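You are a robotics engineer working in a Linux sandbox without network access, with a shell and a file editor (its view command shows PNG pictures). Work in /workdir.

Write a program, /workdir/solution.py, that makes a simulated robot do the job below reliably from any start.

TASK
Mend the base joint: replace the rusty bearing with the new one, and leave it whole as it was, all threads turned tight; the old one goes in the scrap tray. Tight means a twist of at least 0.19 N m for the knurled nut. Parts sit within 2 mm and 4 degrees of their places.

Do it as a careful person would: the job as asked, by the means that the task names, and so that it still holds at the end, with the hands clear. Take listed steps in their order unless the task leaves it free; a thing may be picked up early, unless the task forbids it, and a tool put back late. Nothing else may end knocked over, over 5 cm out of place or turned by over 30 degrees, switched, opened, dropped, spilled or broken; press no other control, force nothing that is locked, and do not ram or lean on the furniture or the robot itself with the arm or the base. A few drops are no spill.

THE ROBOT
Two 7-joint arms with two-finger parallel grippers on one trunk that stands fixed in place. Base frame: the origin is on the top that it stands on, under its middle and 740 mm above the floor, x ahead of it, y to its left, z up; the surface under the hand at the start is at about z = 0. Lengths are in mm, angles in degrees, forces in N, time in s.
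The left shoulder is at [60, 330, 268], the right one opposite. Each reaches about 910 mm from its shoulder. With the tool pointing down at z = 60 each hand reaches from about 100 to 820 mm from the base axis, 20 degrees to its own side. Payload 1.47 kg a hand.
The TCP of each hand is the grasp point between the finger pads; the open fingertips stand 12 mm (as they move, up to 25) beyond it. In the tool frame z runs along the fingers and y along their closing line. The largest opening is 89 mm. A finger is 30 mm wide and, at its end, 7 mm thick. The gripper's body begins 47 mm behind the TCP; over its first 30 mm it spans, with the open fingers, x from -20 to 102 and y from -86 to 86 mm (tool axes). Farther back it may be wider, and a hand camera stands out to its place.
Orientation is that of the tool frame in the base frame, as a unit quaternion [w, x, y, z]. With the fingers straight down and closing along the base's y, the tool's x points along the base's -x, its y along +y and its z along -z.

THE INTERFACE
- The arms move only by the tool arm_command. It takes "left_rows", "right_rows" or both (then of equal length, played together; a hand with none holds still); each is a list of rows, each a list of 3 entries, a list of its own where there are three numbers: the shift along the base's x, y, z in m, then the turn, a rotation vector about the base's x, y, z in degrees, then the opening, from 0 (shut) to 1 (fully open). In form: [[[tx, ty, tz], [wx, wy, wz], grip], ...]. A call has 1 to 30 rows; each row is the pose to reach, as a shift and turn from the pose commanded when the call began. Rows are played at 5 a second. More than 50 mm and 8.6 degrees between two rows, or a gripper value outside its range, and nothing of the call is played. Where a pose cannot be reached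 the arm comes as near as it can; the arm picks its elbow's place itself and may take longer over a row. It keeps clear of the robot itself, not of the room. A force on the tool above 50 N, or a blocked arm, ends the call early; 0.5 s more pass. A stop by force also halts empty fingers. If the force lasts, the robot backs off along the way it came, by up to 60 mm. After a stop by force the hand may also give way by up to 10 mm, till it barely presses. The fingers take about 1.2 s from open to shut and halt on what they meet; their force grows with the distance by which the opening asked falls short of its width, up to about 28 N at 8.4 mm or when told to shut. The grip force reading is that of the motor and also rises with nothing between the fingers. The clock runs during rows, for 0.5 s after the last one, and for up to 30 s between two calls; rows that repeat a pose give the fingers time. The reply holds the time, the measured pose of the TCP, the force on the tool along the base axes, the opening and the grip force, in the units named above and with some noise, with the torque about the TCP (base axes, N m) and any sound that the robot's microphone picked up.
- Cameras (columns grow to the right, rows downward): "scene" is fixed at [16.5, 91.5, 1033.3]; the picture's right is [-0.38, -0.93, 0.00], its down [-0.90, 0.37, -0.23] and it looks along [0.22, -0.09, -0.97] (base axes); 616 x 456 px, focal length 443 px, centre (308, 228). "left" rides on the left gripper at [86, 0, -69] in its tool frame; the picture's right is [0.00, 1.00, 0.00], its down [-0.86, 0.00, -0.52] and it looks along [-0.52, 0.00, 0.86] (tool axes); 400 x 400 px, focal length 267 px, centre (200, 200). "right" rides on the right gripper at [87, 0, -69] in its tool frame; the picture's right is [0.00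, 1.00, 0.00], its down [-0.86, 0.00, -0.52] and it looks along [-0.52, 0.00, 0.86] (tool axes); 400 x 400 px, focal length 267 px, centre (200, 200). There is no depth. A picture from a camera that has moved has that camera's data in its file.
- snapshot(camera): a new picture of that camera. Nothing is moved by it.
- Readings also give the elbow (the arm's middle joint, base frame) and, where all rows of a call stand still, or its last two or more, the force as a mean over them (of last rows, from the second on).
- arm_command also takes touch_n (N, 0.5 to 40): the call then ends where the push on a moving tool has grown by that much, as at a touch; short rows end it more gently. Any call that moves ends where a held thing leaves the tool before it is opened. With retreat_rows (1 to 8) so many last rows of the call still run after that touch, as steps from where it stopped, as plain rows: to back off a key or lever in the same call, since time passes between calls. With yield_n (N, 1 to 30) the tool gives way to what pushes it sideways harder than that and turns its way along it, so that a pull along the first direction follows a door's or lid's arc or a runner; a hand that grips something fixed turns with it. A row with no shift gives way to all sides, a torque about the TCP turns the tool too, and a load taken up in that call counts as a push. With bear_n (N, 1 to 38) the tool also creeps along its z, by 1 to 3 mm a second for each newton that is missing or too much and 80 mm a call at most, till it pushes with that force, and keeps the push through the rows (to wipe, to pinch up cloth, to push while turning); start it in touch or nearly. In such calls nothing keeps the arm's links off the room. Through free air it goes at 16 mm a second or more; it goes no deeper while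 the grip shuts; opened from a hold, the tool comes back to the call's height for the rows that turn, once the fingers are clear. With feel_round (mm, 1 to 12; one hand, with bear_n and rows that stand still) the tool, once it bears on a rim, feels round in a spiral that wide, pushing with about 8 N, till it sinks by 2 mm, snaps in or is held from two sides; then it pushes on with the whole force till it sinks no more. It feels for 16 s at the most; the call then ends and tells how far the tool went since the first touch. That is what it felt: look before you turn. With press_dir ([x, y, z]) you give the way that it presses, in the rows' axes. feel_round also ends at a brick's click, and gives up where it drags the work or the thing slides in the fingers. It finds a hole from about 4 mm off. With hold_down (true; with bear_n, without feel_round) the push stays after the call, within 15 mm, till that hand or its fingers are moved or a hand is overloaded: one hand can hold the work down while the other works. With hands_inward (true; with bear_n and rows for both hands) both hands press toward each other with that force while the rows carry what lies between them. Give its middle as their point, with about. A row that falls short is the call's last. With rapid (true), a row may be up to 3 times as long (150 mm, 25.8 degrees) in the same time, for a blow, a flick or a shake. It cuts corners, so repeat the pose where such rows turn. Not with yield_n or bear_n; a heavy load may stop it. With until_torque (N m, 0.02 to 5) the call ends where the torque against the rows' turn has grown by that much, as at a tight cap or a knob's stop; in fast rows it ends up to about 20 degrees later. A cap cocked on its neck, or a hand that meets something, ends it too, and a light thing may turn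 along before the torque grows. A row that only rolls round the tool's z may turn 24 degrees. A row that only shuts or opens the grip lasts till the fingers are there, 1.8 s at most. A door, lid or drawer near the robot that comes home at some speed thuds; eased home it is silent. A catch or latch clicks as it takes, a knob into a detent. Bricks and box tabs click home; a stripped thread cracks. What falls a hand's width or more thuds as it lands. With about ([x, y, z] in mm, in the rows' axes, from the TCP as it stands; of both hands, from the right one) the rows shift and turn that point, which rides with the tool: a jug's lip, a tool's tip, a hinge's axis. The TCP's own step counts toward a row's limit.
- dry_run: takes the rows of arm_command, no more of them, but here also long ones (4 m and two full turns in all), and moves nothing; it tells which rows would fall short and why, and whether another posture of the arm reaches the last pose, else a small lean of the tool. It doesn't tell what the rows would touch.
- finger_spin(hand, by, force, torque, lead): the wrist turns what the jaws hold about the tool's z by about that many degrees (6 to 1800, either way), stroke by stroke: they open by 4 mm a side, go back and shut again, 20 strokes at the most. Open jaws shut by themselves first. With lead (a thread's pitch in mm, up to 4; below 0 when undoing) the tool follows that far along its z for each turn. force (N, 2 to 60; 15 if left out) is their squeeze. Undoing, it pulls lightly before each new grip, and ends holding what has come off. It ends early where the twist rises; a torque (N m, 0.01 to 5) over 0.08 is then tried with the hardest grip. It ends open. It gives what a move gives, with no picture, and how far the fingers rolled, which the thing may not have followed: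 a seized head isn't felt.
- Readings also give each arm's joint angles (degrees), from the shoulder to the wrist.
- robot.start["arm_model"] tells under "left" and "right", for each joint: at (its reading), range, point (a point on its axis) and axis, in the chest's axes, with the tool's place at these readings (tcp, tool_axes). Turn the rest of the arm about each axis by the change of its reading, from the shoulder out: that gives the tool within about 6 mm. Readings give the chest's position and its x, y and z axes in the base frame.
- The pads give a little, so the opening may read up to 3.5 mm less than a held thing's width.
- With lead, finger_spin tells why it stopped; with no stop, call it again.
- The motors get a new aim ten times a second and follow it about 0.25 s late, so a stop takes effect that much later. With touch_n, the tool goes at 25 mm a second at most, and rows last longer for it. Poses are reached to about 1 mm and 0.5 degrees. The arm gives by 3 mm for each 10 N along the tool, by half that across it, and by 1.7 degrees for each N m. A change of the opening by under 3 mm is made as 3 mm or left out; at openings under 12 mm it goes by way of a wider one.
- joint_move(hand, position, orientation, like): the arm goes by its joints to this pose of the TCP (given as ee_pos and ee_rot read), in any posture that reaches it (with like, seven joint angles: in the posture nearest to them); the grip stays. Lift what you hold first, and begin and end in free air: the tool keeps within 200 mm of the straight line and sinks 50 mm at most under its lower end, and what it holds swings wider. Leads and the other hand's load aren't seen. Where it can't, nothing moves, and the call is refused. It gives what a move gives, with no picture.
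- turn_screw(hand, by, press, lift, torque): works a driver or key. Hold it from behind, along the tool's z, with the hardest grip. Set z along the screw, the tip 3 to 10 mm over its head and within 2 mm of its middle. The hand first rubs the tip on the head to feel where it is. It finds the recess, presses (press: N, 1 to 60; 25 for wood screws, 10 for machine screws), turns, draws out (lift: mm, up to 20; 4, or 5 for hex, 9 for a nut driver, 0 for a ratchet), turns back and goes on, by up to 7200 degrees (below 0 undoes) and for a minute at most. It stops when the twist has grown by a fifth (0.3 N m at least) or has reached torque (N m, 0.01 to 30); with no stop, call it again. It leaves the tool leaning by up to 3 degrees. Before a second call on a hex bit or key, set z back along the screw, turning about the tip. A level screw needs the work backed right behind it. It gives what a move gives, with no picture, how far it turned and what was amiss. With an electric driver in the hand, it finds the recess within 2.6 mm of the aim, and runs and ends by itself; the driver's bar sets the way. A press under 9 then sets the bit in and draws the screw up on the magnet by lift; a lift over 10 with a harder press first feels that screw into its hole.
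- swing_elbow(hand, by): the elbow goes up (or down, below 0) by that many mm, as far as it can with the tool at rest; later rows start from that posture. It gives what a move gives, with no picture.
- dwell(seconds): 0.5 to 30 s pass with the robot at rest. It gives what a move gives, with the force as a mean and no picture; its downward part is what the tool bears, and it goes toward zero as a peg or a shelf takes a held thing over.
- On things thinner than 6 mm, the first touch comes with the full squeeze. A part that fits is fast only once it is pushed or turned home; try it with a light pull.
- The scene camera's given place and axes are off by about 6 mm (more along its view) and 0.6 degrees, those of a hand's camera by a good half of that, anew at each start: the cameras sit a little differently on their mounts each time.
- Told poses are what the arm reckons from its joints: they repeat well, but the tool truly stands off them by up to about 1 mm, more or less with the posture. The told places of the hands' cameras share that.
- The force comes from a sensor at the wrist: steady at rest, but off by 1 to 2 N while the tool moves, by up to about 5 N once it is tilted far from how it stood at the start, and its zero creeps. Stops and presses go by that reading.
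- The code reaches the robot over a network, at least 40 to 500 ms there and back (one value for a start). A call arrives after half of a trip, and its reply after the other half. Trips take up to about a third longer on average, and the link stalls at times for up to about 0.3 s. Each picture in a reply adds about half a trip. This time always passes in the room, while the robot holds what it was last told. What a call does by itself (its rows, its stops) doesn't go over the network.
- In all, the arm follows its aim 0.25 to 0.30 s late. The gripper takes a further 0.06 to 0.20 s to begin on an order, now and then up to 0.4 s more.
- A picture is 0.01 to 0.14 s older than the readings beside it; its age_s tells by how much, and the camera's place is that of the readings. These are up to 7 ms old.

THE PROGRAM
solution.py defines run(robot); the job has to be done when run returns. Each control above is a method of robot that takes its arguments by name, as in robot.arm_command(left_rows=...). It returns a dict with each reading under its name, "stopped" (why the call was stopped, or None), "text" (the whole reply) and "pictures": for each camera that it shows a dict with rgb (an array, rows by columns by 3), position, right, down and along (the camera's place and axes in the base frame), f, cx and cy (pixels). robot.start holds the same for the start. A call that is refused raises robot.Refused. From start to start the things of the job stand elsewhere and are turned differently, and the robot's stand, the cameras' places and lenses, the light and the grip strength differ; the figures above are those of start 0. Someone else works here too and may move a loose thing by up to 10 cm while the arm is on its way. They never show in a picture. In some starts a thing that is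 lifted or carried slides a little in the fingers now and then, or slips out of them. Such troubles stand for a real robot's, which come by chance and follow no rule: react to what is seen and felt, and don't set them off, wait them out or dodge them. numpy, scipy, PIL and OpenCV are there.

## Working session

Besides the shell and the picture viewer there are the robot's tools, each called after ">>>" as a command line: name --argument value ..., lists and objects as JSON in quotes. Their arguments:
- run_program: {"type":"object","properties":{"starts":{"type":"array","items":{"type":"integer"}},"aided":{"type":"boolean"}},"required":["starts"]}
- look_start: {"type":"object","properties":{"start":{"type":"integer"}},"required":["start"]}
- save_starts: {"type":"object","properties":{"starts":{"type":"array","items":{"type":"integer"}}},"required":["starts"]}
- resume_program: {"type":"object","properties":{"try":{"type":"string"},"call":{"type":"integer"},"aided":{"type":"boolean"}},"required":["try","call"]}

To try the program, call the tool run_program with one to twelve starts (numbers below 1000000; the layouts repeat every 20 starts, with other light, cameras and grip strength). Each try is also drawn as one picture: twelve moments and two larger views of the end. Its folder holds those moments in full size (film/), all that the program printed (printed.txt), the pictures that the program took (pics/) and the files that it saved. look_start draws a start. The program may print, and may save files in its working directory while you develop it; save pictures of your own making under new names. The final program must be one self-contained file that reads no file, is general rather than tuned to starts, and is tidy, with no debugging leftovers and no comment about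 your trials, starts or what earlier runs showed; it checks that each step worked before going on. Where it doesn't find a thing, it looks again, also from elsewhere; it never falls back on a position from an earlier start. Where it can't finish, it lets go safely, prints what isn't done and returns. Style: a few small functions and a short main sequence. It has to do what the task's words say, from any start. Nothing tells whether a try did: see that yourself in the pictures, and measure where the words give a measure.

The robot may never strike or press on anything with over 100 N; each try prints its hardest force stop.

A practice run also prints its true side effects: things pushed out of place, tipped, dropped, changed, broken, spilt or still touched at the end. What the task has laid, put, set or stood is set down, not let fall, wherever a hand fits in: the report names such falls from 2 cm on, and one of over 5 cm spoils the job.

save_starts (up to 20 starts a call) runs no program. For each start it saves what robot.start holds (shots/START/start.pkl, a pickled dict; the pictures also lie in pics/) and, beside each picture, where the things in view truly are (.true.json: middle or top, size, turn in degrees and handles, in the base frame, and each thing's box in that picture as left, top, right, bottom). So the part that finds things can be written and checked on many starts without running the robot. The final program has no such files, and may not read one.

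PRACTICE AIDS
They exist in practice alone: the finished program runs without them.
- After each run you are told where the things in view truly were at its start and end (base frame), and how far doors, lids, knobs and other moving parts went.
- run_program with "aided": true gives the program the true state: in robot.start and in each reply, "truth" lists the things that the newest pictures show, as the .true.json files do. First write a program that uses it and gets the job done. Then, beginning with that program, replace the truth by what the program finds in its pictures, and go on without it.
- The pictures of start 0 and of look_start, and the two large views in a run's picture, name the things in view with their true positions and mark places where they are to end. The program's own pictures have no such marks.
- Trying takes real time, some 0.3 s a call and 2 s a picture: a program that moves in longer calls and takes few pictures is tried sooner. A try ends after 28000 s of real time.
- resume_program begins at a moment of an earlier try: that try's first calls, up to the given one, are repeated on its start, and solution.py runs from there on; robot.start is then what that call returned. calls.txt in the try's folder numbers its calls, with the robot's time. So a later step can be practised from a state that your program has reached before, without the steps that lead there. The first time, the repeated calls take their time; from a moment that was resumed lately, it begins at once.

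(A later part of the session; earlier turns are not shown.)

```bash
            running = arm.go(z=z - 1, yaw=neutral - STROKE, roll=20 if stroke < 8 else 8, until_torque=.15)
            arm.release(NUT)
            if not running:
                break
        if running or stroke < 6:
            raise Setback("the nut does not run down its thread")
        arm.go(arm.axis)
        arm.go(z=lowest, yaw=neutral + STROKE, roll=23)
        zero, twist = arm.read("torque")[2], 0
        arm.grip(NUT)
        while twist < TIGHT and arm.yaw > neutral - 30:
            arm.go(yaw=arm.yaw - 4)
            twist = max(twist, arm.read("torque")[2] - zero)
        arm.release(NUT)
        if twist < .23:
            raise Setback("the nut does not get tight")

    def press_cap(self):
        """Push the cap home with the shut fingertips."""
        arm = self.arm
        z = CAP.seat + CAP.height + fingertips(0)
        arm.over(arm.axis, arm.yaw, opening=0)
        arm.go(z=z + 8)
        arm.go(z=z - 14, touch_n=18)
        home = abs(arm.aim[2] - z) < 2.5
        arm.go(z=TRAVEL)
        arm.go(opening=50)
        if not home:
            raise Setback("the cap has not snapped home")

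    def clear_hand(self):
        """Set down what the working hand still carries, and lift it clear."""
        arm = self.arm
        part = arm.load
        if part and arm.holds(part):
            self.park(part)
        elif part:
            self.bench.feet[part], arm.load = np.r_[arm.aim[:2], 0], None
            self.marks[part] += arm.yaw
        arm.go(opening=arm.read("opening") + 12)
        arm.go(z=max(TRAVEL, arm.aim[2]))

    def move(self, part, goal, deliver):
        """Take a part from wherever it is and deliver it, trying again after setbacks."""
        for _ in range(8):
            try:
                if self.arm.load:
                    self.clear_hand()
                near_spindle = apart(self.bench.feet[part], self.bench.joint) < 40
                if not (near_spindle and self.use(self.bench.joint, goal) and self.take_off(part)):
                    self.pick_up(part, goal)
                if self.arm.lean or apart(self.arm.within(goal), goal) > 50:
                    self.park(part, goal)
                    continue
                deliver(part)
                return
            except Setback as setback:
                print(f"Trying again: {setback}.")
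                if not self.arm.load:
                    self.clear_hand()
        raise Failure(f"the {part.name} could not be put in its place")


def run(robot):
    job = Job(robot)
    try:
        job.survey()
        joint = job.bench.joint
        for part in reversed(STACK):
            job.move(part, joint, job.park)
        job.move(OLD, job.bench.tray[0], job.scrap)
        for part in (NEW, *STACK):
            job.move(part, joint, job.fit)
        print("The joint is mended.")
    except (Setback, Failure, robot.Refused) as trouble:
        print(f"The joint is not mended: {trouble}.")
    job.clear_hand()
    job.rest(job.arm, job.bench.joint)
E
cat > tail.py <<'E'


# ---- development logging
_run = run
def run(robot):
    import sys, pickle, traceback, inspect
    np.set_printoptions(precision=1, suppress=True, linewidth=200)
    real = sys.stdout; sys.stdout = open("out.txt", "w", buffering=1); LOG = []; T = {}
    def who(k=2):
        return "/".join(f.function for f in inspect.stack()[k:k + 4] if f.function not in ("run", "_run", "move", "w", "<lambda>", "go", "look"))
    def partname():
        for f in inspect.stack():
            if f.function == "move": return f.frame.f_locals["part"].name
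        return ""
    look0, go0, reach0 = Arm.look, Arm.go, Arm.can_reach
    def look(self):
        v = look0(self); tr = self.reply.get("truth")
        LOG.append(dict(tag=who() + ":" + partname(), hand=self.hand, pic=v.picture, truth=tr, pos=self.read("ee_pos"), yaw=self.yaw, lean=self.lean, mount=self.mount, axis=self.axis, below=self.below, opening=float(self.read("opening")), time=self.reply["time"]))
        t = [t for t in tr or [] if t["name"] == partname()]
        print(f"   look#{len(LOG) - 1} {LOG[-1]['tag']} at {self.read('ee_pos')}", *( [t[0]["centre"], "yaw", t[0]["yaw"], "tilt", t[0]["tilt"]] if t else []))
        return v
    def go(self, *a, **k):
        err = None
        try: r = go0(self, *a, **k)
        except Setback as e: err = r = e
        heard = [l for l in self.reply["text"].split("\n") if l.startswith("heard") or "out of reach" in l]
        if err or heard or "touch_n" in k or "until_torque" in k or k.get("opening") == 0 or "screw" in who():
            print(f"   go {self.reply['time']:.0f} {self.hand[0]} {who()} {k.get('touch_n', '')} -> {r} pos {self.read('ee_pos')} d {(self.read('ee_pos') - self.aim)[:2]} yaw {self.yaw - self.neutral(self.aim):.0f} F {self.read('ft_force')} T {self.read('torque')[2]:.2f} open {self.read('opening')} {' '.join(heard)[:200]}")
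        if err: raise err
        return r
    def can_reach(self, *a):
        r = reach0(self, *a)
        if not r: print("   dry no", a[0], round(a[1] - self.neutral(a[0])), a[2])
        return r
    Arm.look, Arm.go, Arm.can_reach = look, go, can_reach
    def wrapm(name):
        f = getattr(Job, name)
        def w(self, *a):
            T["job"] = self
            print(f"{name} {[getattr(x, 'name', getattr(x, '__name__', x)) for x in a]} t={self.arm.reply['time'] if self.arm else 0}")
            r = f(self, *a)
            if name == "survey": print("  ", [(a.hand, a.mount, a.axis) for a in self.arms], self.bench.rails, self.bench.tray, self.bench.feet[NEW])
            if name == "find": print("   found", r)
            return r
        setattr(Job, name, w)
    for n in ("survey", "move", "search", "find", "set_down", "clear_hand"): wrapm(n)
    try: _run(robot)
    except Exception: traceback.print_exc(file=sys.stdout)
    finally:
        pickle.dump(LOG, open("log.pkl", "wb")); sys.stdout.close(); sys.stdout = real
        print("".join(l for l in open("out.txt") if l.startswith(("Try", "The j", "Trace")))[-900:])
E
cat > mk.sh <<'E'
#!/bin/sh
cd /workdir/dev && cat main.py "${@:-tail.py}" > ../solution.py && python -c "import ast;ast.parse(open('../solution.py').read())"
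E
chmod +x mk.sh; ./mk.sh
cat > t_m.py <<'E'
from data import *; from main import *
import time
np.set_printoptions(precision=1,suppress=True,linewidth=170)
cal=pickle.load(open('cal2.pkl','rb')); P={p.name:p for p in (CAP,NUT,PLATE,PULLEY,SPACER,OLD,NEW)}
R={}; ims=[]
for (n,hand),c in cal.items():
    A=load(n); L=[e for e in A if e['hand']==hand]; T={t['name']:t for e in A[::-1] for t in e['truth']}; J=np.array(T['turntable plate']['centre'][:2]); d=c[1]-J
    V=[View(e['pic'],c[0]) for e in L if e['tag']=='survey'][:7]
    b=Bench(); b.joint=c[1]; b.rails=c[2]
    for v in V: b.learn(v)
    b.tray=find_tray(V); t0=time.time(); f=b.spot(V,NEW); j=find_joint(V[:4])
    print(n,'joint',j-J,'tray',b.tray and (b.tray[0]-T['scrap tray']['centre'][:2],b.tray[1],round(wrap(b.tray[2]-T['scrap tray']['yaw'],90))),'new',None if f is None else f[:2]-T['new bearing']['centre'][:2],'%.1fs'%(time.time()-t0))
    H=b.heights(); ims.append(np.dstack([np.minimum(H*6,255),(b.room()>110)*120,(H>=TALL)*255])[::-1,::-1])
    if n=='016_start14': continue
    for e in L:
        tag,_,name=e['tag'].partition(':'); t=[t for t in e['truth'] if t['name']==name]
        if not t or t[0]['tilt']>5: continue
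        t=t[0]; p=P[name]; foot=np.r_[t['centre'][:2]+d,t['foot_top_z'][0]]; v=View(e['pic'],c[0])
        if p in(PLATE,PULLEY) and tag in('look80','onspindle','carried'):
            q=climb(lambda q:v.edge_fit(p,q),foot,(2,2,0),.5)[0]; R.setdefault(('ang',tag,name),[]).append(wrap(v.mark_angle(p,q,t['yaw'],40)-t['yaw'],180))
        if tag=='carried' and abs(e['opening']-p.width)<4:
            ex=np.r_[e['pos'][:2],foot[2]]; q,s=climb(lambda q:v.edge_fit(p,q),ex,(0,0,12),.5); dx=(foot[:2]-e['pos'][:2])@unit(e['yaw'])
            R.setdefault(('sag',name),[]).append(q[2]-ex[2]-dx); R.setdefault(('sharp',name),[]).append(s*100)
        if tag=='onspindle' and apart(t['centre'],J)<3 and abs(foot[2]-p.seat)<1.5:
            q,s=climb(lambda q:v.edge_fit(p,q),np.r_[c[1],p.seat+4],(0,0,6),.5); R.setdefault(('seat',name),[]).append(q[2]-p.seat); R.setdefault(('seatsharp',name),[]).append(s*100)
            R.setdefault(('seatcol',name),[]).append(100*v.shows(p.colour,q+ring(np.mean(p.face[:2]),p.face[2])[None]).mean())
for k,r in sorted(R.items()): print(k,len(r),np.percentile(r,[0,10,50,90,100]))
sheet(ims,5,'/tmp/a.png',1.4)
E
python t_m.py
```

```text
014_start0 joint [-5. -5.] tray (array([ 0.5, -5. ]), array([130.,  95.]), -4) new [-0.6 -2.1] 1.4s
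014_start1 joint [-7.  0.] tray (array([-6.5,  2. ]), array([130.8,  95.5]), -1) new [1.4 0.4] 1.4s
015_start0 joint [-5. -5.] tray (array([ 3.4, -4.6]), array([ 97.2, 127.1]), 1) new [-0.4 -2.1] 1.4s
015_start2 joint [-2. -6.] tray (array([-2.7, -4.5]), array([128.5,  99.9]), 0) new [-1.4 -0.2] 1.3s
015_start3 joint [-5.  0.] tray (array([-0.5, -4. ]), array([140.,  95.]), 0) new [2.1 0.7] 1.3s
015_start4 joint [-5.  5.] tray (array([ 1., -4.]), array([ 93.9, 129.7]), 3) new [-0.4  0.8] 1.2s
015_start6 joint [-5.  0.] tray (array([ 1.4, -5.6]), array([127.9,  97.5]), 0) new [-0.8 -1.6] 1.2s
015_start8 joint [-7.  0.] tray (array([-3.1, -3.1]), array([127.2, 101.2]), 2) new [-0.4  0.8] 3.2s
016_start10 joint [-5.  5.] tray (array([ 3., -1.]), array([120., 100.]), -2) new [-0.4  0.7] 1.3s
016_start11 joint [-5.  0.] tray (array([-2.4, -3.2]), array([134.7,  96.6]), 1) new [-0.6  1.1] 1.2s
016_start12 joint [-5.  0.] tray (array([-1.5, -4.5]), array([100.6, 131.9]), 1) new [-0.2  0.8] 1.3s
016_start13 joint [-2. -6.] tray (array([-1.7, -3.7]), array([127.3,  97.6]), 0) new None 1.2s
016_start14 joint [-5.  0.] tray (array([ 4.7, -5. ]), array([134.2, 101.7]), 1) new [ 0.4 -1.1] 1.1s
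016_start15 joint [-2.  5.] tray (array([-0.6, -4.3]), array([123.5, 103.1]), 2) new None 1.1s
016_start16 joint [ 5. -5.] tray (array([ 2.2, -5.2]), array([135.3,  96.1]), 1) new [ 0.8 -1. ] 1.1s
016_start17 joint [ 3. -1.] tray (array([-1.1, -2.9]), array([130.3,  97.8]), 0) new [-2.   2.2] 1.1s
016_start18 joint [ 5. -5.] tray (array([ 4.2, -5.4]), array([ 93.3, 132.9]), -1) new [ 2.2 -1.3] 1.0s
016_start5 joint [-5.  0.] tray (array([ 1.2, -0.7]), array([129.9,  98.5]), -1) new [-0.8  3.6] 1.2s
016_start7 joint [-5.  0.] tray (array([-0.7, -4.4]), array([132.7,  95. ]), 0) new None 1.2s
016_start8 joint [-7.  0.] tray (array([-2.6, -2.6]), array([125.6,  99.8]), 1) new [-0.1  0.2] 1.3s
('ang', 'carried', 'toothed pulley') 33 [-8.6 -5.9 -1.9  6.8  7.4]
('ang', 'carried', 'turntable plate') 34 [-0.7 -0.4  0.1  0.7  1.2]
('ang', 'look80', 'toothed pulley') 16 [-2.2 -1.5 -0.5  0.5  1.6]
('ang', 'look80', 'turntable plate') 17 [-0.7 -0.6 -0.1  0.3  0.7]
('ang', 'onspindle', 'toothed pulley') 34 [-1.9 -0.9  0.1  0.7  1.1]
('ang', 'onspindle', 'turntable plate') 33 [-0.7 -0.3 -0.1  0.4  0.7]
('sag', 'brass spacer') 35 [-1.  -0.5  0.3  1.1  1.8]
('sag', 'dust cap') 34 [-1.6 -0.6  0.2  0.7  1. ]
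('sag', 'knurled nut') 33 [-0.5 -0.3  0.7  1.7  1.9]
('sag', 'new bearing') 10 [-0.9 -0.6  0.4  0.9  1.2]
('sag', 'rusty bearing') 17 [-1.2 -0.6  0.4  1.1  1.6]
('sag', 'toothed pulley') 33 [-1.2 -1.  -0.   1.   1.4]
('sag', 'turntable plate') 34 [-1.  -0.6  0.1  0.9  1.5]
('seat', 'brass spacer') 35 [-2.3 -1.3 -0.6  0.6  1.4]
('seat', 'dust cap') 43 [0.  0.2 0.7 1.3 2.6]
('seat', 'knurled nut') 32 [-0.7 -0.4  0.5  1.5  2.6]
('seat', 'new bearing') 10 [-1.6 -1.4  0.3  1.3  1.6]
('seat', 'rusty bearing') 18 [-1.7 -0.6  0.4  1.   1.5]
('seat', 'toothed pulley') 34 [-1.8 -0.9 -0.1  0.4  0.8]
('seat', 'turntable plate') 33 [-1.6 -0.7 -0.1  0.5  0.8]
('seatcol', 'brass spacer') 35 [60.6 66.3 71.6 75.  75.7]
('seatcol', 'dust cap') 43 [100. 100. 100. 100. 100.]
('seatcol', 'knurled nut') 32 [ 58.3 100.  100.  100.  100. ]
('seatcol', 'new bearing') 10 [75.  75.  75.5 78.5 79.2]
('seatcol', 'rusty bearing') 18 [75.1 79.2 82.2 83.6 84.6]
('seatcol', 'toothed pulley') 34 [91.7 91.8 95.8 95.8 98.9]
('seatcol', 'turntable plate') 33 [62.5 66.8 79.2 85.3 88.4]
('seatsharp', 'brass spacer') 35 [56.2 58.1 64.  67.3 68.4]
('seatsharp', 'dust cap') 43 [51.9 54.3 59.  64.4 65.6]
('seatsharp', 'knurled nut') 32 [47.7 53.8 59.6 70.3 74. ]
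('seatsharp', 'new bearing') 10 [70.  71.2 73.2 78.8 80. ]
('seatsharp', 'rusty bearing') 18 [40.8 43.  48.8 52.5 54. ]
('seatsharp', 'toothed pulley') 34 [56.6 58.  61.9 65.8 66.8]
('seatsharp', 'turntable plate') 33 [75.2 76.  79.9 84.2 84.8]
('sharp', 'brass spacer') 35 [56.2 58.3 64.3 67.3 72.7]
('sharp', 'dust cap') 34 [39.1 48.7 57.6 61.9 65.2]
('sharp', 'knurled nut') 33 [42.3 53.3 65.5 74.5 86.9]
('sharp', 'new bearing') 10 [52.3 58.5 69.1 74.4 74.8]
('sharp', 'rusty bearing') 17 [45.2 46.  50.2 57.4 59.9]
('sharp', 'toothed pulley') 33 [47.3 55.  61.4 66.1 69.9]
('sharp', 'turntable plate') 34 [42.8 61.9 71.3 76.8 80.4]
```

View /tmp/a.png

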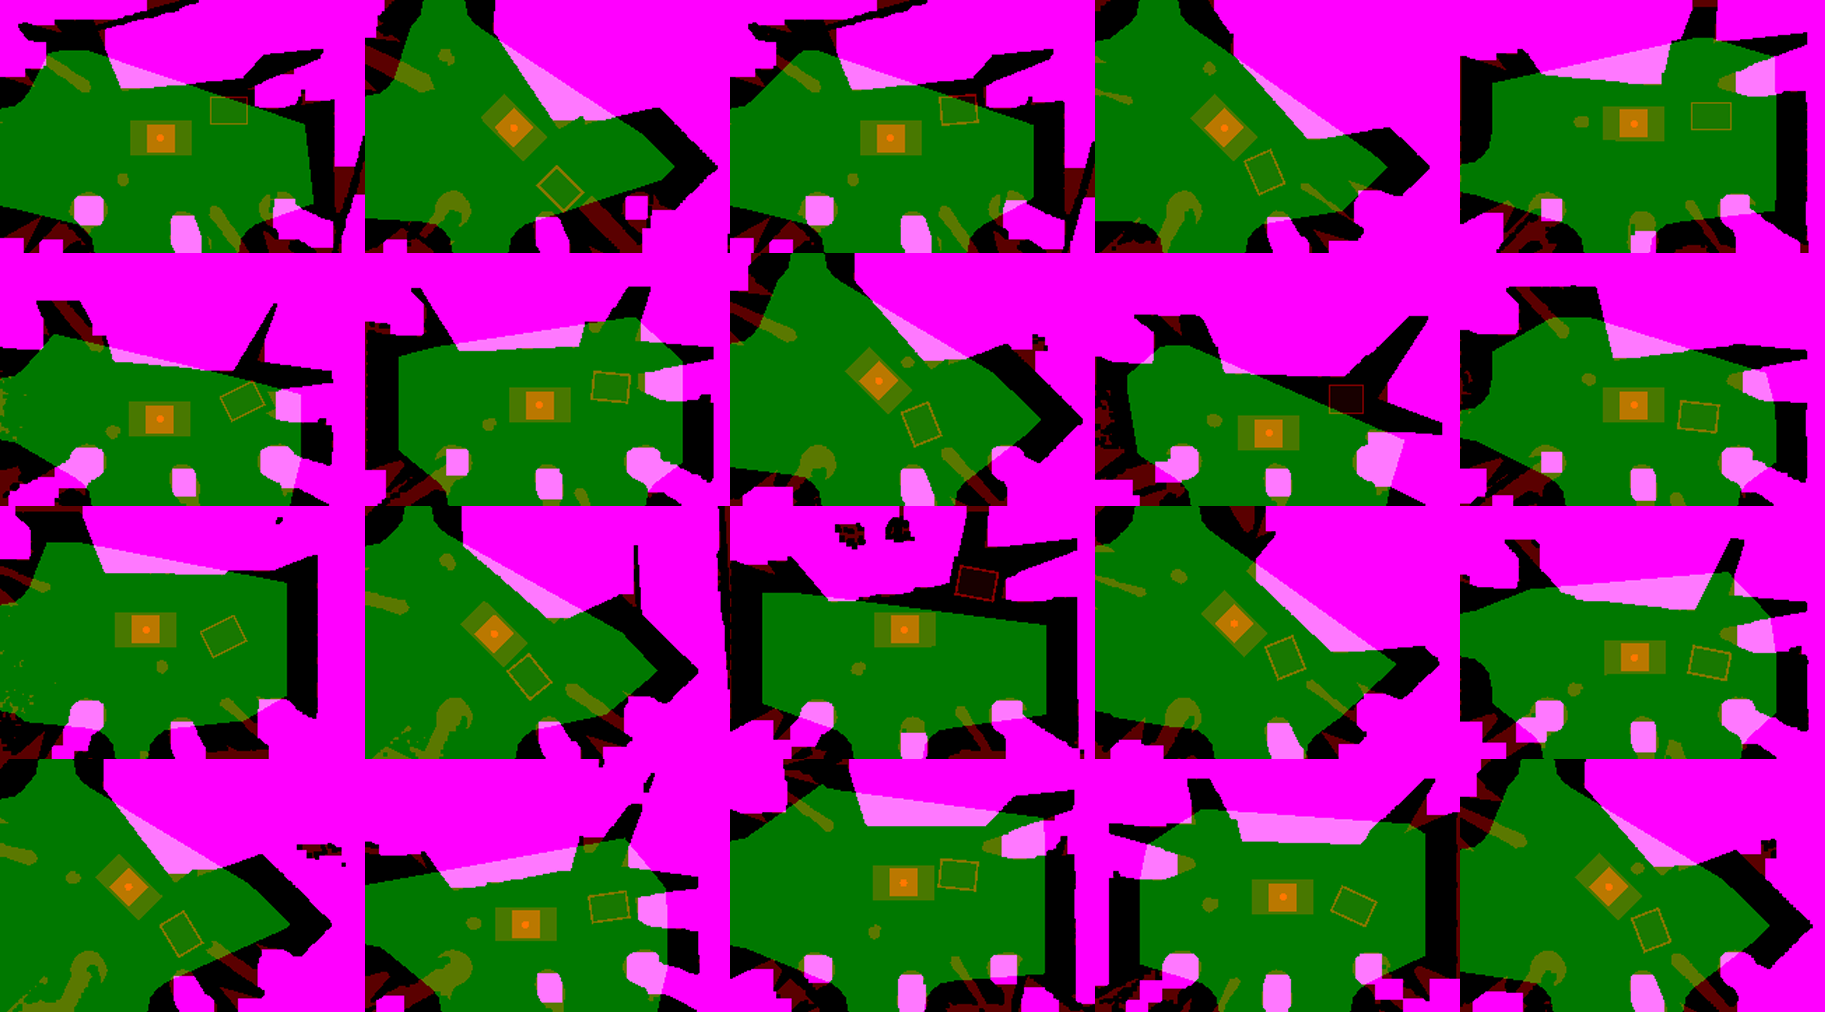

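```bash
cd /workdir; ls; ls dev; wc -l dev/main.py dev/tail.py; sed -n 1,330p dev/main.py
```

```text
dev
pics
runs
shots
solution.py
start0
aided.py
ba.pkl
ba.py
ba2.py
base.py
cal.pkl
cal2.pkl
col.py
data.py
ls_log.py
main.py
mk.sh
mont.py
rh.py
t1.py
t_cal.py
t_hand.py
t_joint.py
t_m.py
t_map.py
t_part.py
tail.py
v0.py
vision.py
  816 dev/main.py
   51 dev/tail.py
  867 total
"""Mend the base joint: strip the spindle, change the bearing and build the stack up again.

Lengths are in mm and angles in degrees, in the base frame unless said otherwise.
"""
from dataclasses import dataclass

import cv2
import numpy as np
from scipy.optimize import least_squares
from scipy.spatial.transform import Rotation


@dataclass(frozen=True)
class Part:
    """A round part. Heights count from its foot."""
    name: str
    radius: float
    height: float
    width: float    # diameter where the fingers take it
    ledge: float    # height of the flange that the fingertips stay above
    seat: float     # height of its foot above the table in the finished stack
    colour: str
    face: tuple     # inner radius, outer radius and height of its coloured face
    rims: tuple     # radius and height of each edge that shows from above


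CAP = Part("dust cap", 9.5, 15, 19, 0, 124, "red", (0, 7, 10), ((7.2, 15), (9.5, 12.5), (9.5, 0)))
NUT = Part("knurled nut", 18, 12, 35.5, 0, 110.5, "steel", (5, 18, 12), ((17.6, 12), (5.2, 12)))
PLATE = Part("turntable plate", 50, 15, 49, 6, 95, "black", (32, 50, 6), ((50, 6), (24.8, 15), (10.6, 15)))
PULLEY = Part("toothed pulley", 43, 19, 47.5, 10, 76, "orange", (24, 43, 10), ((43, 10.4), (24, 19), (10.4, 19)))
SPACER = Part("brass spacer", 14.5, 10, 29, 0, 66, "brass", (10, 14.5, 10), ((14.3, 10), (10.4, 10), (14.5, 0)))
OLD = Part("rusty bearing", 23.5, 14, 47, 0, 52, "rust", (10, 23.5, 14), ((23.3, 14), (10.6, 14), (23.5, 0)))
NEW = Part("new bearing", 23.5, 14, 47, 0, 52, "blue", (13, 20.4, 14), ((23.3, 13.5), (20.4, 14), (13, 14)))
STACK = (SPACER, PULLEY, PLATE, NUT, CAP)

# Bounds of red less green, green less blue and brightness, with the table taken as white.
COLOURS = {
    "table": ((-.022, -.018, .5), (.025, .04, 1.5)),
    "steel": ((-.05, -.11, .45), (.02, -.022, 3)),
    "black": ((-.06, -.12, 0), (.04, .02, .5)),
    "navy": ((-.18, -.45, 0), (-.02, -.12, .65)),
    "blue": ((-.3, -.6, .3), (-.07, -.2, 1.2)),
    "brass": ((0, .08, .25), (.2, .4, 2)),
    "red": ((.2, -.1, .1), (1, .03, 1.2)),
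    "orange": ((.2, .035, .2), (.7, .25, 1.2)),
    "rust": ((.04, -.03, .05), (.2, .06, .5)),
}
FULL = 88.9         # widest opening of the fingers
SPINDLE_TIP = 130
PALM = 84.5         # over the spindle, the palm keeps the TCP this high
TRAVEL = 185        # hand and load pass over the joint at this height
LOOKOUT = 300       # the hand passes over everything on the table at this height
TALL = 300          # height assumed for things that are not part of the job
STROKE = 120        # the wrist rolls this far to either side of its middle
TIGHT = .3          # N m, well over the twist that the task asks for
UP = np.array([0., 0., 1.])
UPRIGHT = Rotation.identity()


class Setback(Exception):
    """A step went wrong in a way that another try may mend."""


class Failure(Exception):
    """The job cannot go on."""


# ---------------------------------------------------------------- geometry

def unit(angle):
    return np.stack([np.cos(np.radians(angle)), np.sin(np.radians(angle))], -1)


def heading(vector):
    return np.degrees(np.arctan2(vector[1], vector[0]))


def wrap(angle, period=360):
    return (angle + period / 2) % period - period / 2


def apart(a, b):
    return np.linalg.norm(np.asarray(a)[..., :2] - np.asarray(b)[..., :2], axis=-1)


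def ring(radius, height, count=24, start=0):
    return np.c_[radius * unit(start + np.arange(count) * 360 / count), np.full(count, height)]


def grid(reach, step):
    """Offsets that fill a box; reach is its half size along x, y and z."""
    ticks = [step * np.arange(-(r // step), r // step + 1) for r in reach]
    return np.stack(np.meshgrid(*ticks, indexing="ij"), -1).reshape(-1, 3)


def climb(score, start, reach, step=1.):
    """The best place round start, and its score, from finer and finer grids."""
    for _ in range(3):
        places = start + grid(reach, step)
        scores = score(places)
        start, reach, step = places[scores.argmax()], np.sign(reach) * step * 1.01, step / 3
    return start, scores.max()


def attitude(yaw, lean):
    """The tool pointing down, its camera on the side away from yaw and raised by lean."""
    return Rotation.from_euler("ZY", [yaw, 180 + lean], degrees=True)


def fingertips(opening):
    """How far the fingertips stand beyond the TCP; they swing on an arc."""
    return np.sqrt(55 ** 2 - (opening / 2 - 9) ** 2) - 30


def grasp_point(part, foot, yaw=0, lean=0):
    """Where the TCP goes to take a part as deep as the fingertips allow."""
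    tips = foot + UP * (part.ledge + 1.5 + 15 * np.sin(np.radians(abs(lean))))
    return tips - fingertips(part.width) * attitude(yaw, lean).apply(UP)


CELL = 5
CELLS = (grid((450, 650, 0), CELL) + (350, 0, 0)).reshape(181, 261, 3)


# ---------------------------------------------------------------- pictures

class View:
    """A picture and the place of its camera."""

    def __init__(self, picture, mount=np.zeros(6)):
        self.picture = picture
        self.rgb = picture["rgb"].astype(np.float32)
        self.set_mount(mount)
        red, green, blue = cv2.split(cv2.GaussianBlur(self.rgb, (0, 0), .7) / self.table_colour())
        total = red + green + blue + .05
        self.hues = np.dstack([(red - green) / total, (green - blue) / total, total / 3]).astype(np.float32)

    def set_mount(self, mount):
        """Correct the told camera by a shift and a turn in its own axes."""
        told = np.array([self.picture[key] for key in ("right", "down", "along")], float)
        self.origin = self.picture["position"] + mount[:3] @ told
        self.axes = Rotation.from_rotvec(mount[3:], degrees=True).as_matrix() @ told

    def table_colour(self):
        pixels = self.sample(self.rgb, CELLS[40:, 30:-30]).reshape(-1, 3)
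        red, green, blue = pixels.T
        pale = (red > 90) & (green > blue + 3) & (blue > .65 * red) & (blue < 1.05 * red)
        return np.median(pixels[pale], 0) if pale.sum() > 30 else np.array([200., 194., 172.])

    def pixels(self, points):
        local = (points - self.origin) @ self.axes.T
        centre = np.array([self.picture["cx"], self.picture["cy"]]) - .5
        return centre + self.picture["f"] * local[..., :2] / np.maximum(local[..., 2:], 1e-3)

    def sample(self, layer, points):
        """Values of an image where the points (rows by columns by 3) show, zero outside it."""
        return cv2.remap(layer, self.pixels(points).astype(np.float32), None, cv2.INTER_LINEAR)

    def shows(self, colour, points):
        return self.sample(cv2.inRange(self.hues, *COLOURS[colour]), points) / 255

    def joint_fit(self, places):
        """How much each place looks like the whole joint: red cap, black plate and navy base."""
        cap, plate, base = (self.shows(colour, places[:, None] + points).mean(1) for colour, points in (
            ("red", ring(4, 134, 6)), ("black", ring(40, 101)), ("navy", ring(85, 8))))
        return cap * plate * np.minimum(base / .2, 1)

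    def colour_fit(self, part, feet, tilt=UPRIGHT):
        """How well the part's colour fills its face and ends round it, with its foot at these places."""
        inner, outer, height = part.face
        face = np.vstack([ring(inner + share * (outer - inner), height, 12) for share in (.25, .75)])
        beyond = ring(outer + (10 if part is CAP else 5), height)
        inside, outside = (self.shows(part.colour, feet[:, None] + tilt.apply(p)).mean(1) for p in (face, beyond))
        return inside * (1 - outside)

    def edge_fit(self, part, feet, tilt=UPRIGHT, gap=.8):
        """How much the picture changes across the part's rims, with its foot at these places."""
        sides = (np.vstack([ring(r + d, h, 48) for r, h in part.rims]) for d in (-gap, gap))
        inside, outside = (self.sample(self.rgb, feet[:, None] + tilt.apply(side)) for side in sides)
        change = np.linalg.norm(inside - outside, axis=-1) * (inside.any(-1) & outside.any(-1))
        return (change / (change + 25)).mean(1)

    def screw_fit(self, places):
        """How much each place looks like a bright screw head on a dark ground."""
        head, ground = (self.sample(self.rgb, places[:, None] + ring(r, 0, 12))[..., 0] for r in (2.3, 4.3))
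        return (head - ground).mean(1) - (head - ground).std(1) / 2

    def locate(self, part, foot, reach):
        """The foot of an upright part within reach of a place, or None if it is not there."""
        foot, sharpness = climb(lambda feet: self.edge_fit(part, feet), foot, reach)
        return foot if sharpness > .42 and self.colour_fit(part, foot[None])[0] > .3 else None

    def mark_angle(self, part, foot, near=0, span=90):
        """Direction of the plate's white line or of the pulley's pins, within span of near."""
        angles = near + np.arange(-span, span, .5)
        radii, height, side, layer = ((np.arange(30, 49), 6, 3.5, self.hues[..., 2].copy()) if part is PLATE else
                                      (np.arange(16, 18.1, .5), 21.5, 4.5, -self.hues[..., 0]))
        line = np.r_[radii, -radii][:, None] * unit(angles)[:, None]
        level = np.full(line.shape[:2], height)
        left, middle, right = (self.sample(layer, foot + np.dstack([line + s * unit(angles + 90)[:, None], level]))
                               for s in (side, 0, -side))
        ridge = np.maximum(middle - np.maximum(left, right), 0).mean(1)
        off = wrap(angles - angles[ridge.argmax()], 180)
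        return angles[ridge.argmax()] + np.average(off, weights=ridge * (abs(off) < 9) + 1e-9)


def find_joint(views):
    """Roughly where the spindle stands, or None."""
    places = CELLS[30:, 45:-45].reshape(-1, 3)
    scores = np.max([view.joint_fit(places) for view in views], 0)
    return places[scores.argmax(), :2] if scores.max() > .35 else None


def find_tray(views):
    """Middle, size and direction of the red scrap tray, or None."""
    red = np.any([view.shows("red", CELLS + 11 * UP) > .5 for view in views], 0)
    _, labels = cv2.connectedComponents(red.astype(np.uint8))
    for label in np.flatnonzero(np.bincount(labels[red]) * CELL ** 2 > 5000):
        middle, size, angle = cv2.minAreaRect(CELLS[labels == label][:, :2].astype(np.float32))
        if 70 < min(size) and max(size) < 160:
            return np.array(middle), np.array(size), angle
    return None


def calibrate(views, joint):
    """The camera's mounting error, the spindle's place and the plate's direction, from the plate's screws."""
    def screws(fit):
        return ring(40, 102.6, 6, fit[8] + 30) + (*fit[6:8], 0)

    def misfit(fit):
        for view in views:
            view.set_mount(fit[:6])
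        errors = [view.pixels(screws(fit)[k]) - pixel for view, k, pixel in seen]
        return np.r_[np.ravel(errors) / .3, fit[:6] / (5, 5, 5, .4, .4, .4)]

    foot = np.r_[joint, PLATE.seat]
    shifts = [climb(lambda p: view.edge_fit(PLATE, p, gap=2), foot, (20, 20, 0), 2)[0] - foot for view in views]
    line = heading(sum(unit(2 * view.mark_angle(PLATE, foot + shift)) for view, shift in zip(views, shifts))) / 2
    fit = np.r_[np.zeros(6), joint, line]
    for reach in (5, 2):
        seen = []
        for view, shift in zip(views, shifts):
            found = [climb(view.screw_fit, screw + shift, (reach, reach, 0), .5) for screw in screws(fit)]
            seen += [(view, k, view.pixels(place)) for k, (place, score) in enumerate(found) if score > 12]
        if len(seen) < 3 * len(views):
            raise Setback("the plate's screws do not show")
        fit, shifts = least_squares(misfit, fit, loss="soft_l1").x, np.zeros((len(views), 3))
    if np.median(abs(misfit(fit))) > 2:
        raise Setback("the pictures of the plate disagree")
    return fit[:6], fit[6:8], fit[8]


# ---------------------------------------------------------------- the table top

def box(middle, size, angle):
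    """The cells inside a rectangle."""
    offsets = (CELLS[..., :2] - middle) @ np.array([unit(angle), unit(angle + 90)]).T
    return (abs(offsets) < np.divide(size, 2)).all(-1)


def depth(mask):
    """Each cell's distance from the edge of a mask, negative outside it."""
    inside, outside = (cv2.distanceTransform(m.astype(np.uint8), cv2.DIST_L2, 5) for m in (mask, ~mask))
    return CELL * (inside - outside)


def bulk(mask, size):
    """A mask without the patches that are narrower than size."""
    return cv2.morphologyEx(mask.astype(np.uint8), cv2.MORPH_OPEN, np.ones((size // CELL,) * 2)) > 0


def at(layer, points):
    cells = np.rint((np.asarray(points)[..., :2] - CELLS[0, 0, :2]) / CELL).astype(int)
    cells = np.clip(cells, 0, np.subtract(layer.shape, 1))
    return layer[cells[..., 0], cells[..., 1]]


class Bench:
    """What has been seen of the table and the things on it."""

    def __init__(self):
        self.bare = np.zeros(CELLS.shape[:2], bool)
        self.joint = self.rails = self.tray = None
        self.feet = {}

    def learn(self, view):
        self.bare |= bulk(view.shows("table", CELLS) > .8, 15)

    def heights(self, without=None):
        """A height map; what was never seen to be bare table counts as taken."""
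        taken = ~self.bare & ~box(self.joint, (240, 140), self.rails)
        if self.tray:
            taken &= ~box(self.tray[0], self.tray[1] + 60, self.tray[2])
        layers = [(bulk(taken, 75), TALL), (box(self.joint, (220, 122), self.rails), 12),
                  (box(self.joint, (100, 100), self.rails), 31), (apart(CELLS, self.joint) < 13, SPINDLE_TIP)]
        if self.tray:
            middle, size, angle = self.tray
            layers += [(box(middle, size + 8, angle) & ~box(middle, size - 8, angle), 22), (box(*self.tray), 4)]
        for part, foot in self.feet.items():
            disc = apart(CELLS, foot) < part.radius + 3
            taken &= apart(CELLS, foot) > part.radius + 20
            if part is not without:
                layers.append((disc, foot[2] + part.height))
        return np.max([mask * height for mask, height in layers + [(taken, 15)]], 0)

    def room(self):
        """Each cell's distance inside the outline of the table."""
        outline = np.zeros(self.bare.shape, np.uint8)
        count, labels = cv2.connectedComponents(bulk(self.bare, 45).astype(np.uint8))
        if count > 1:
            cells = np.argwhere(labels == 1 + np.bincount(labels.ravel())[1:].argmax())
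            cv2.fillConvexPoly(outline, cv2.convexHull(cells[:, ::-1].astype(np.int32)), 1)
        return depth(outline > 0)

    def free_spot(self, arm, part, near):
        """The bare place nearest to near where the arm can set the part down."""
        heights, span = self.heights(part), apart(CELLS, arm.shoulder)
        spare = np.minimum.reduce([depth(heights == 0) - max(part.radius + 25, part.width / 2 + 45),
                                   depth(heights < 65) - 105, span - 260, 600 - span, CELLS[..., 0] - 120])
        cost = apart(CELLS, near) + 30 * np.maximum(-spare, 0)
        return CELLS.reshape(-1, 3)[cost.argmin()]

    def yaws_by_room(self, part, foot, lean, yaws):
        """How freely the open hand fits round a part at each yaw: 1 is ample, below 0 it touches."""
        side, tips, heights = part.width / 2 + 12, fingertips(part.width), self.heights(part)
        outline = [((x, s * side, tips), 12) for x in (-15, 0, 15) for s in (-1, 1)]
        outline += [((x, s * y, -47), 30) for x, y in ((0, side + 45), (60, 20), (102, 20)) for s in (-1, 1)]
        outline += [((-45, 0, z), 30) for z in (-80, -150)]
        room = []
        for point, ample in outline:
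```

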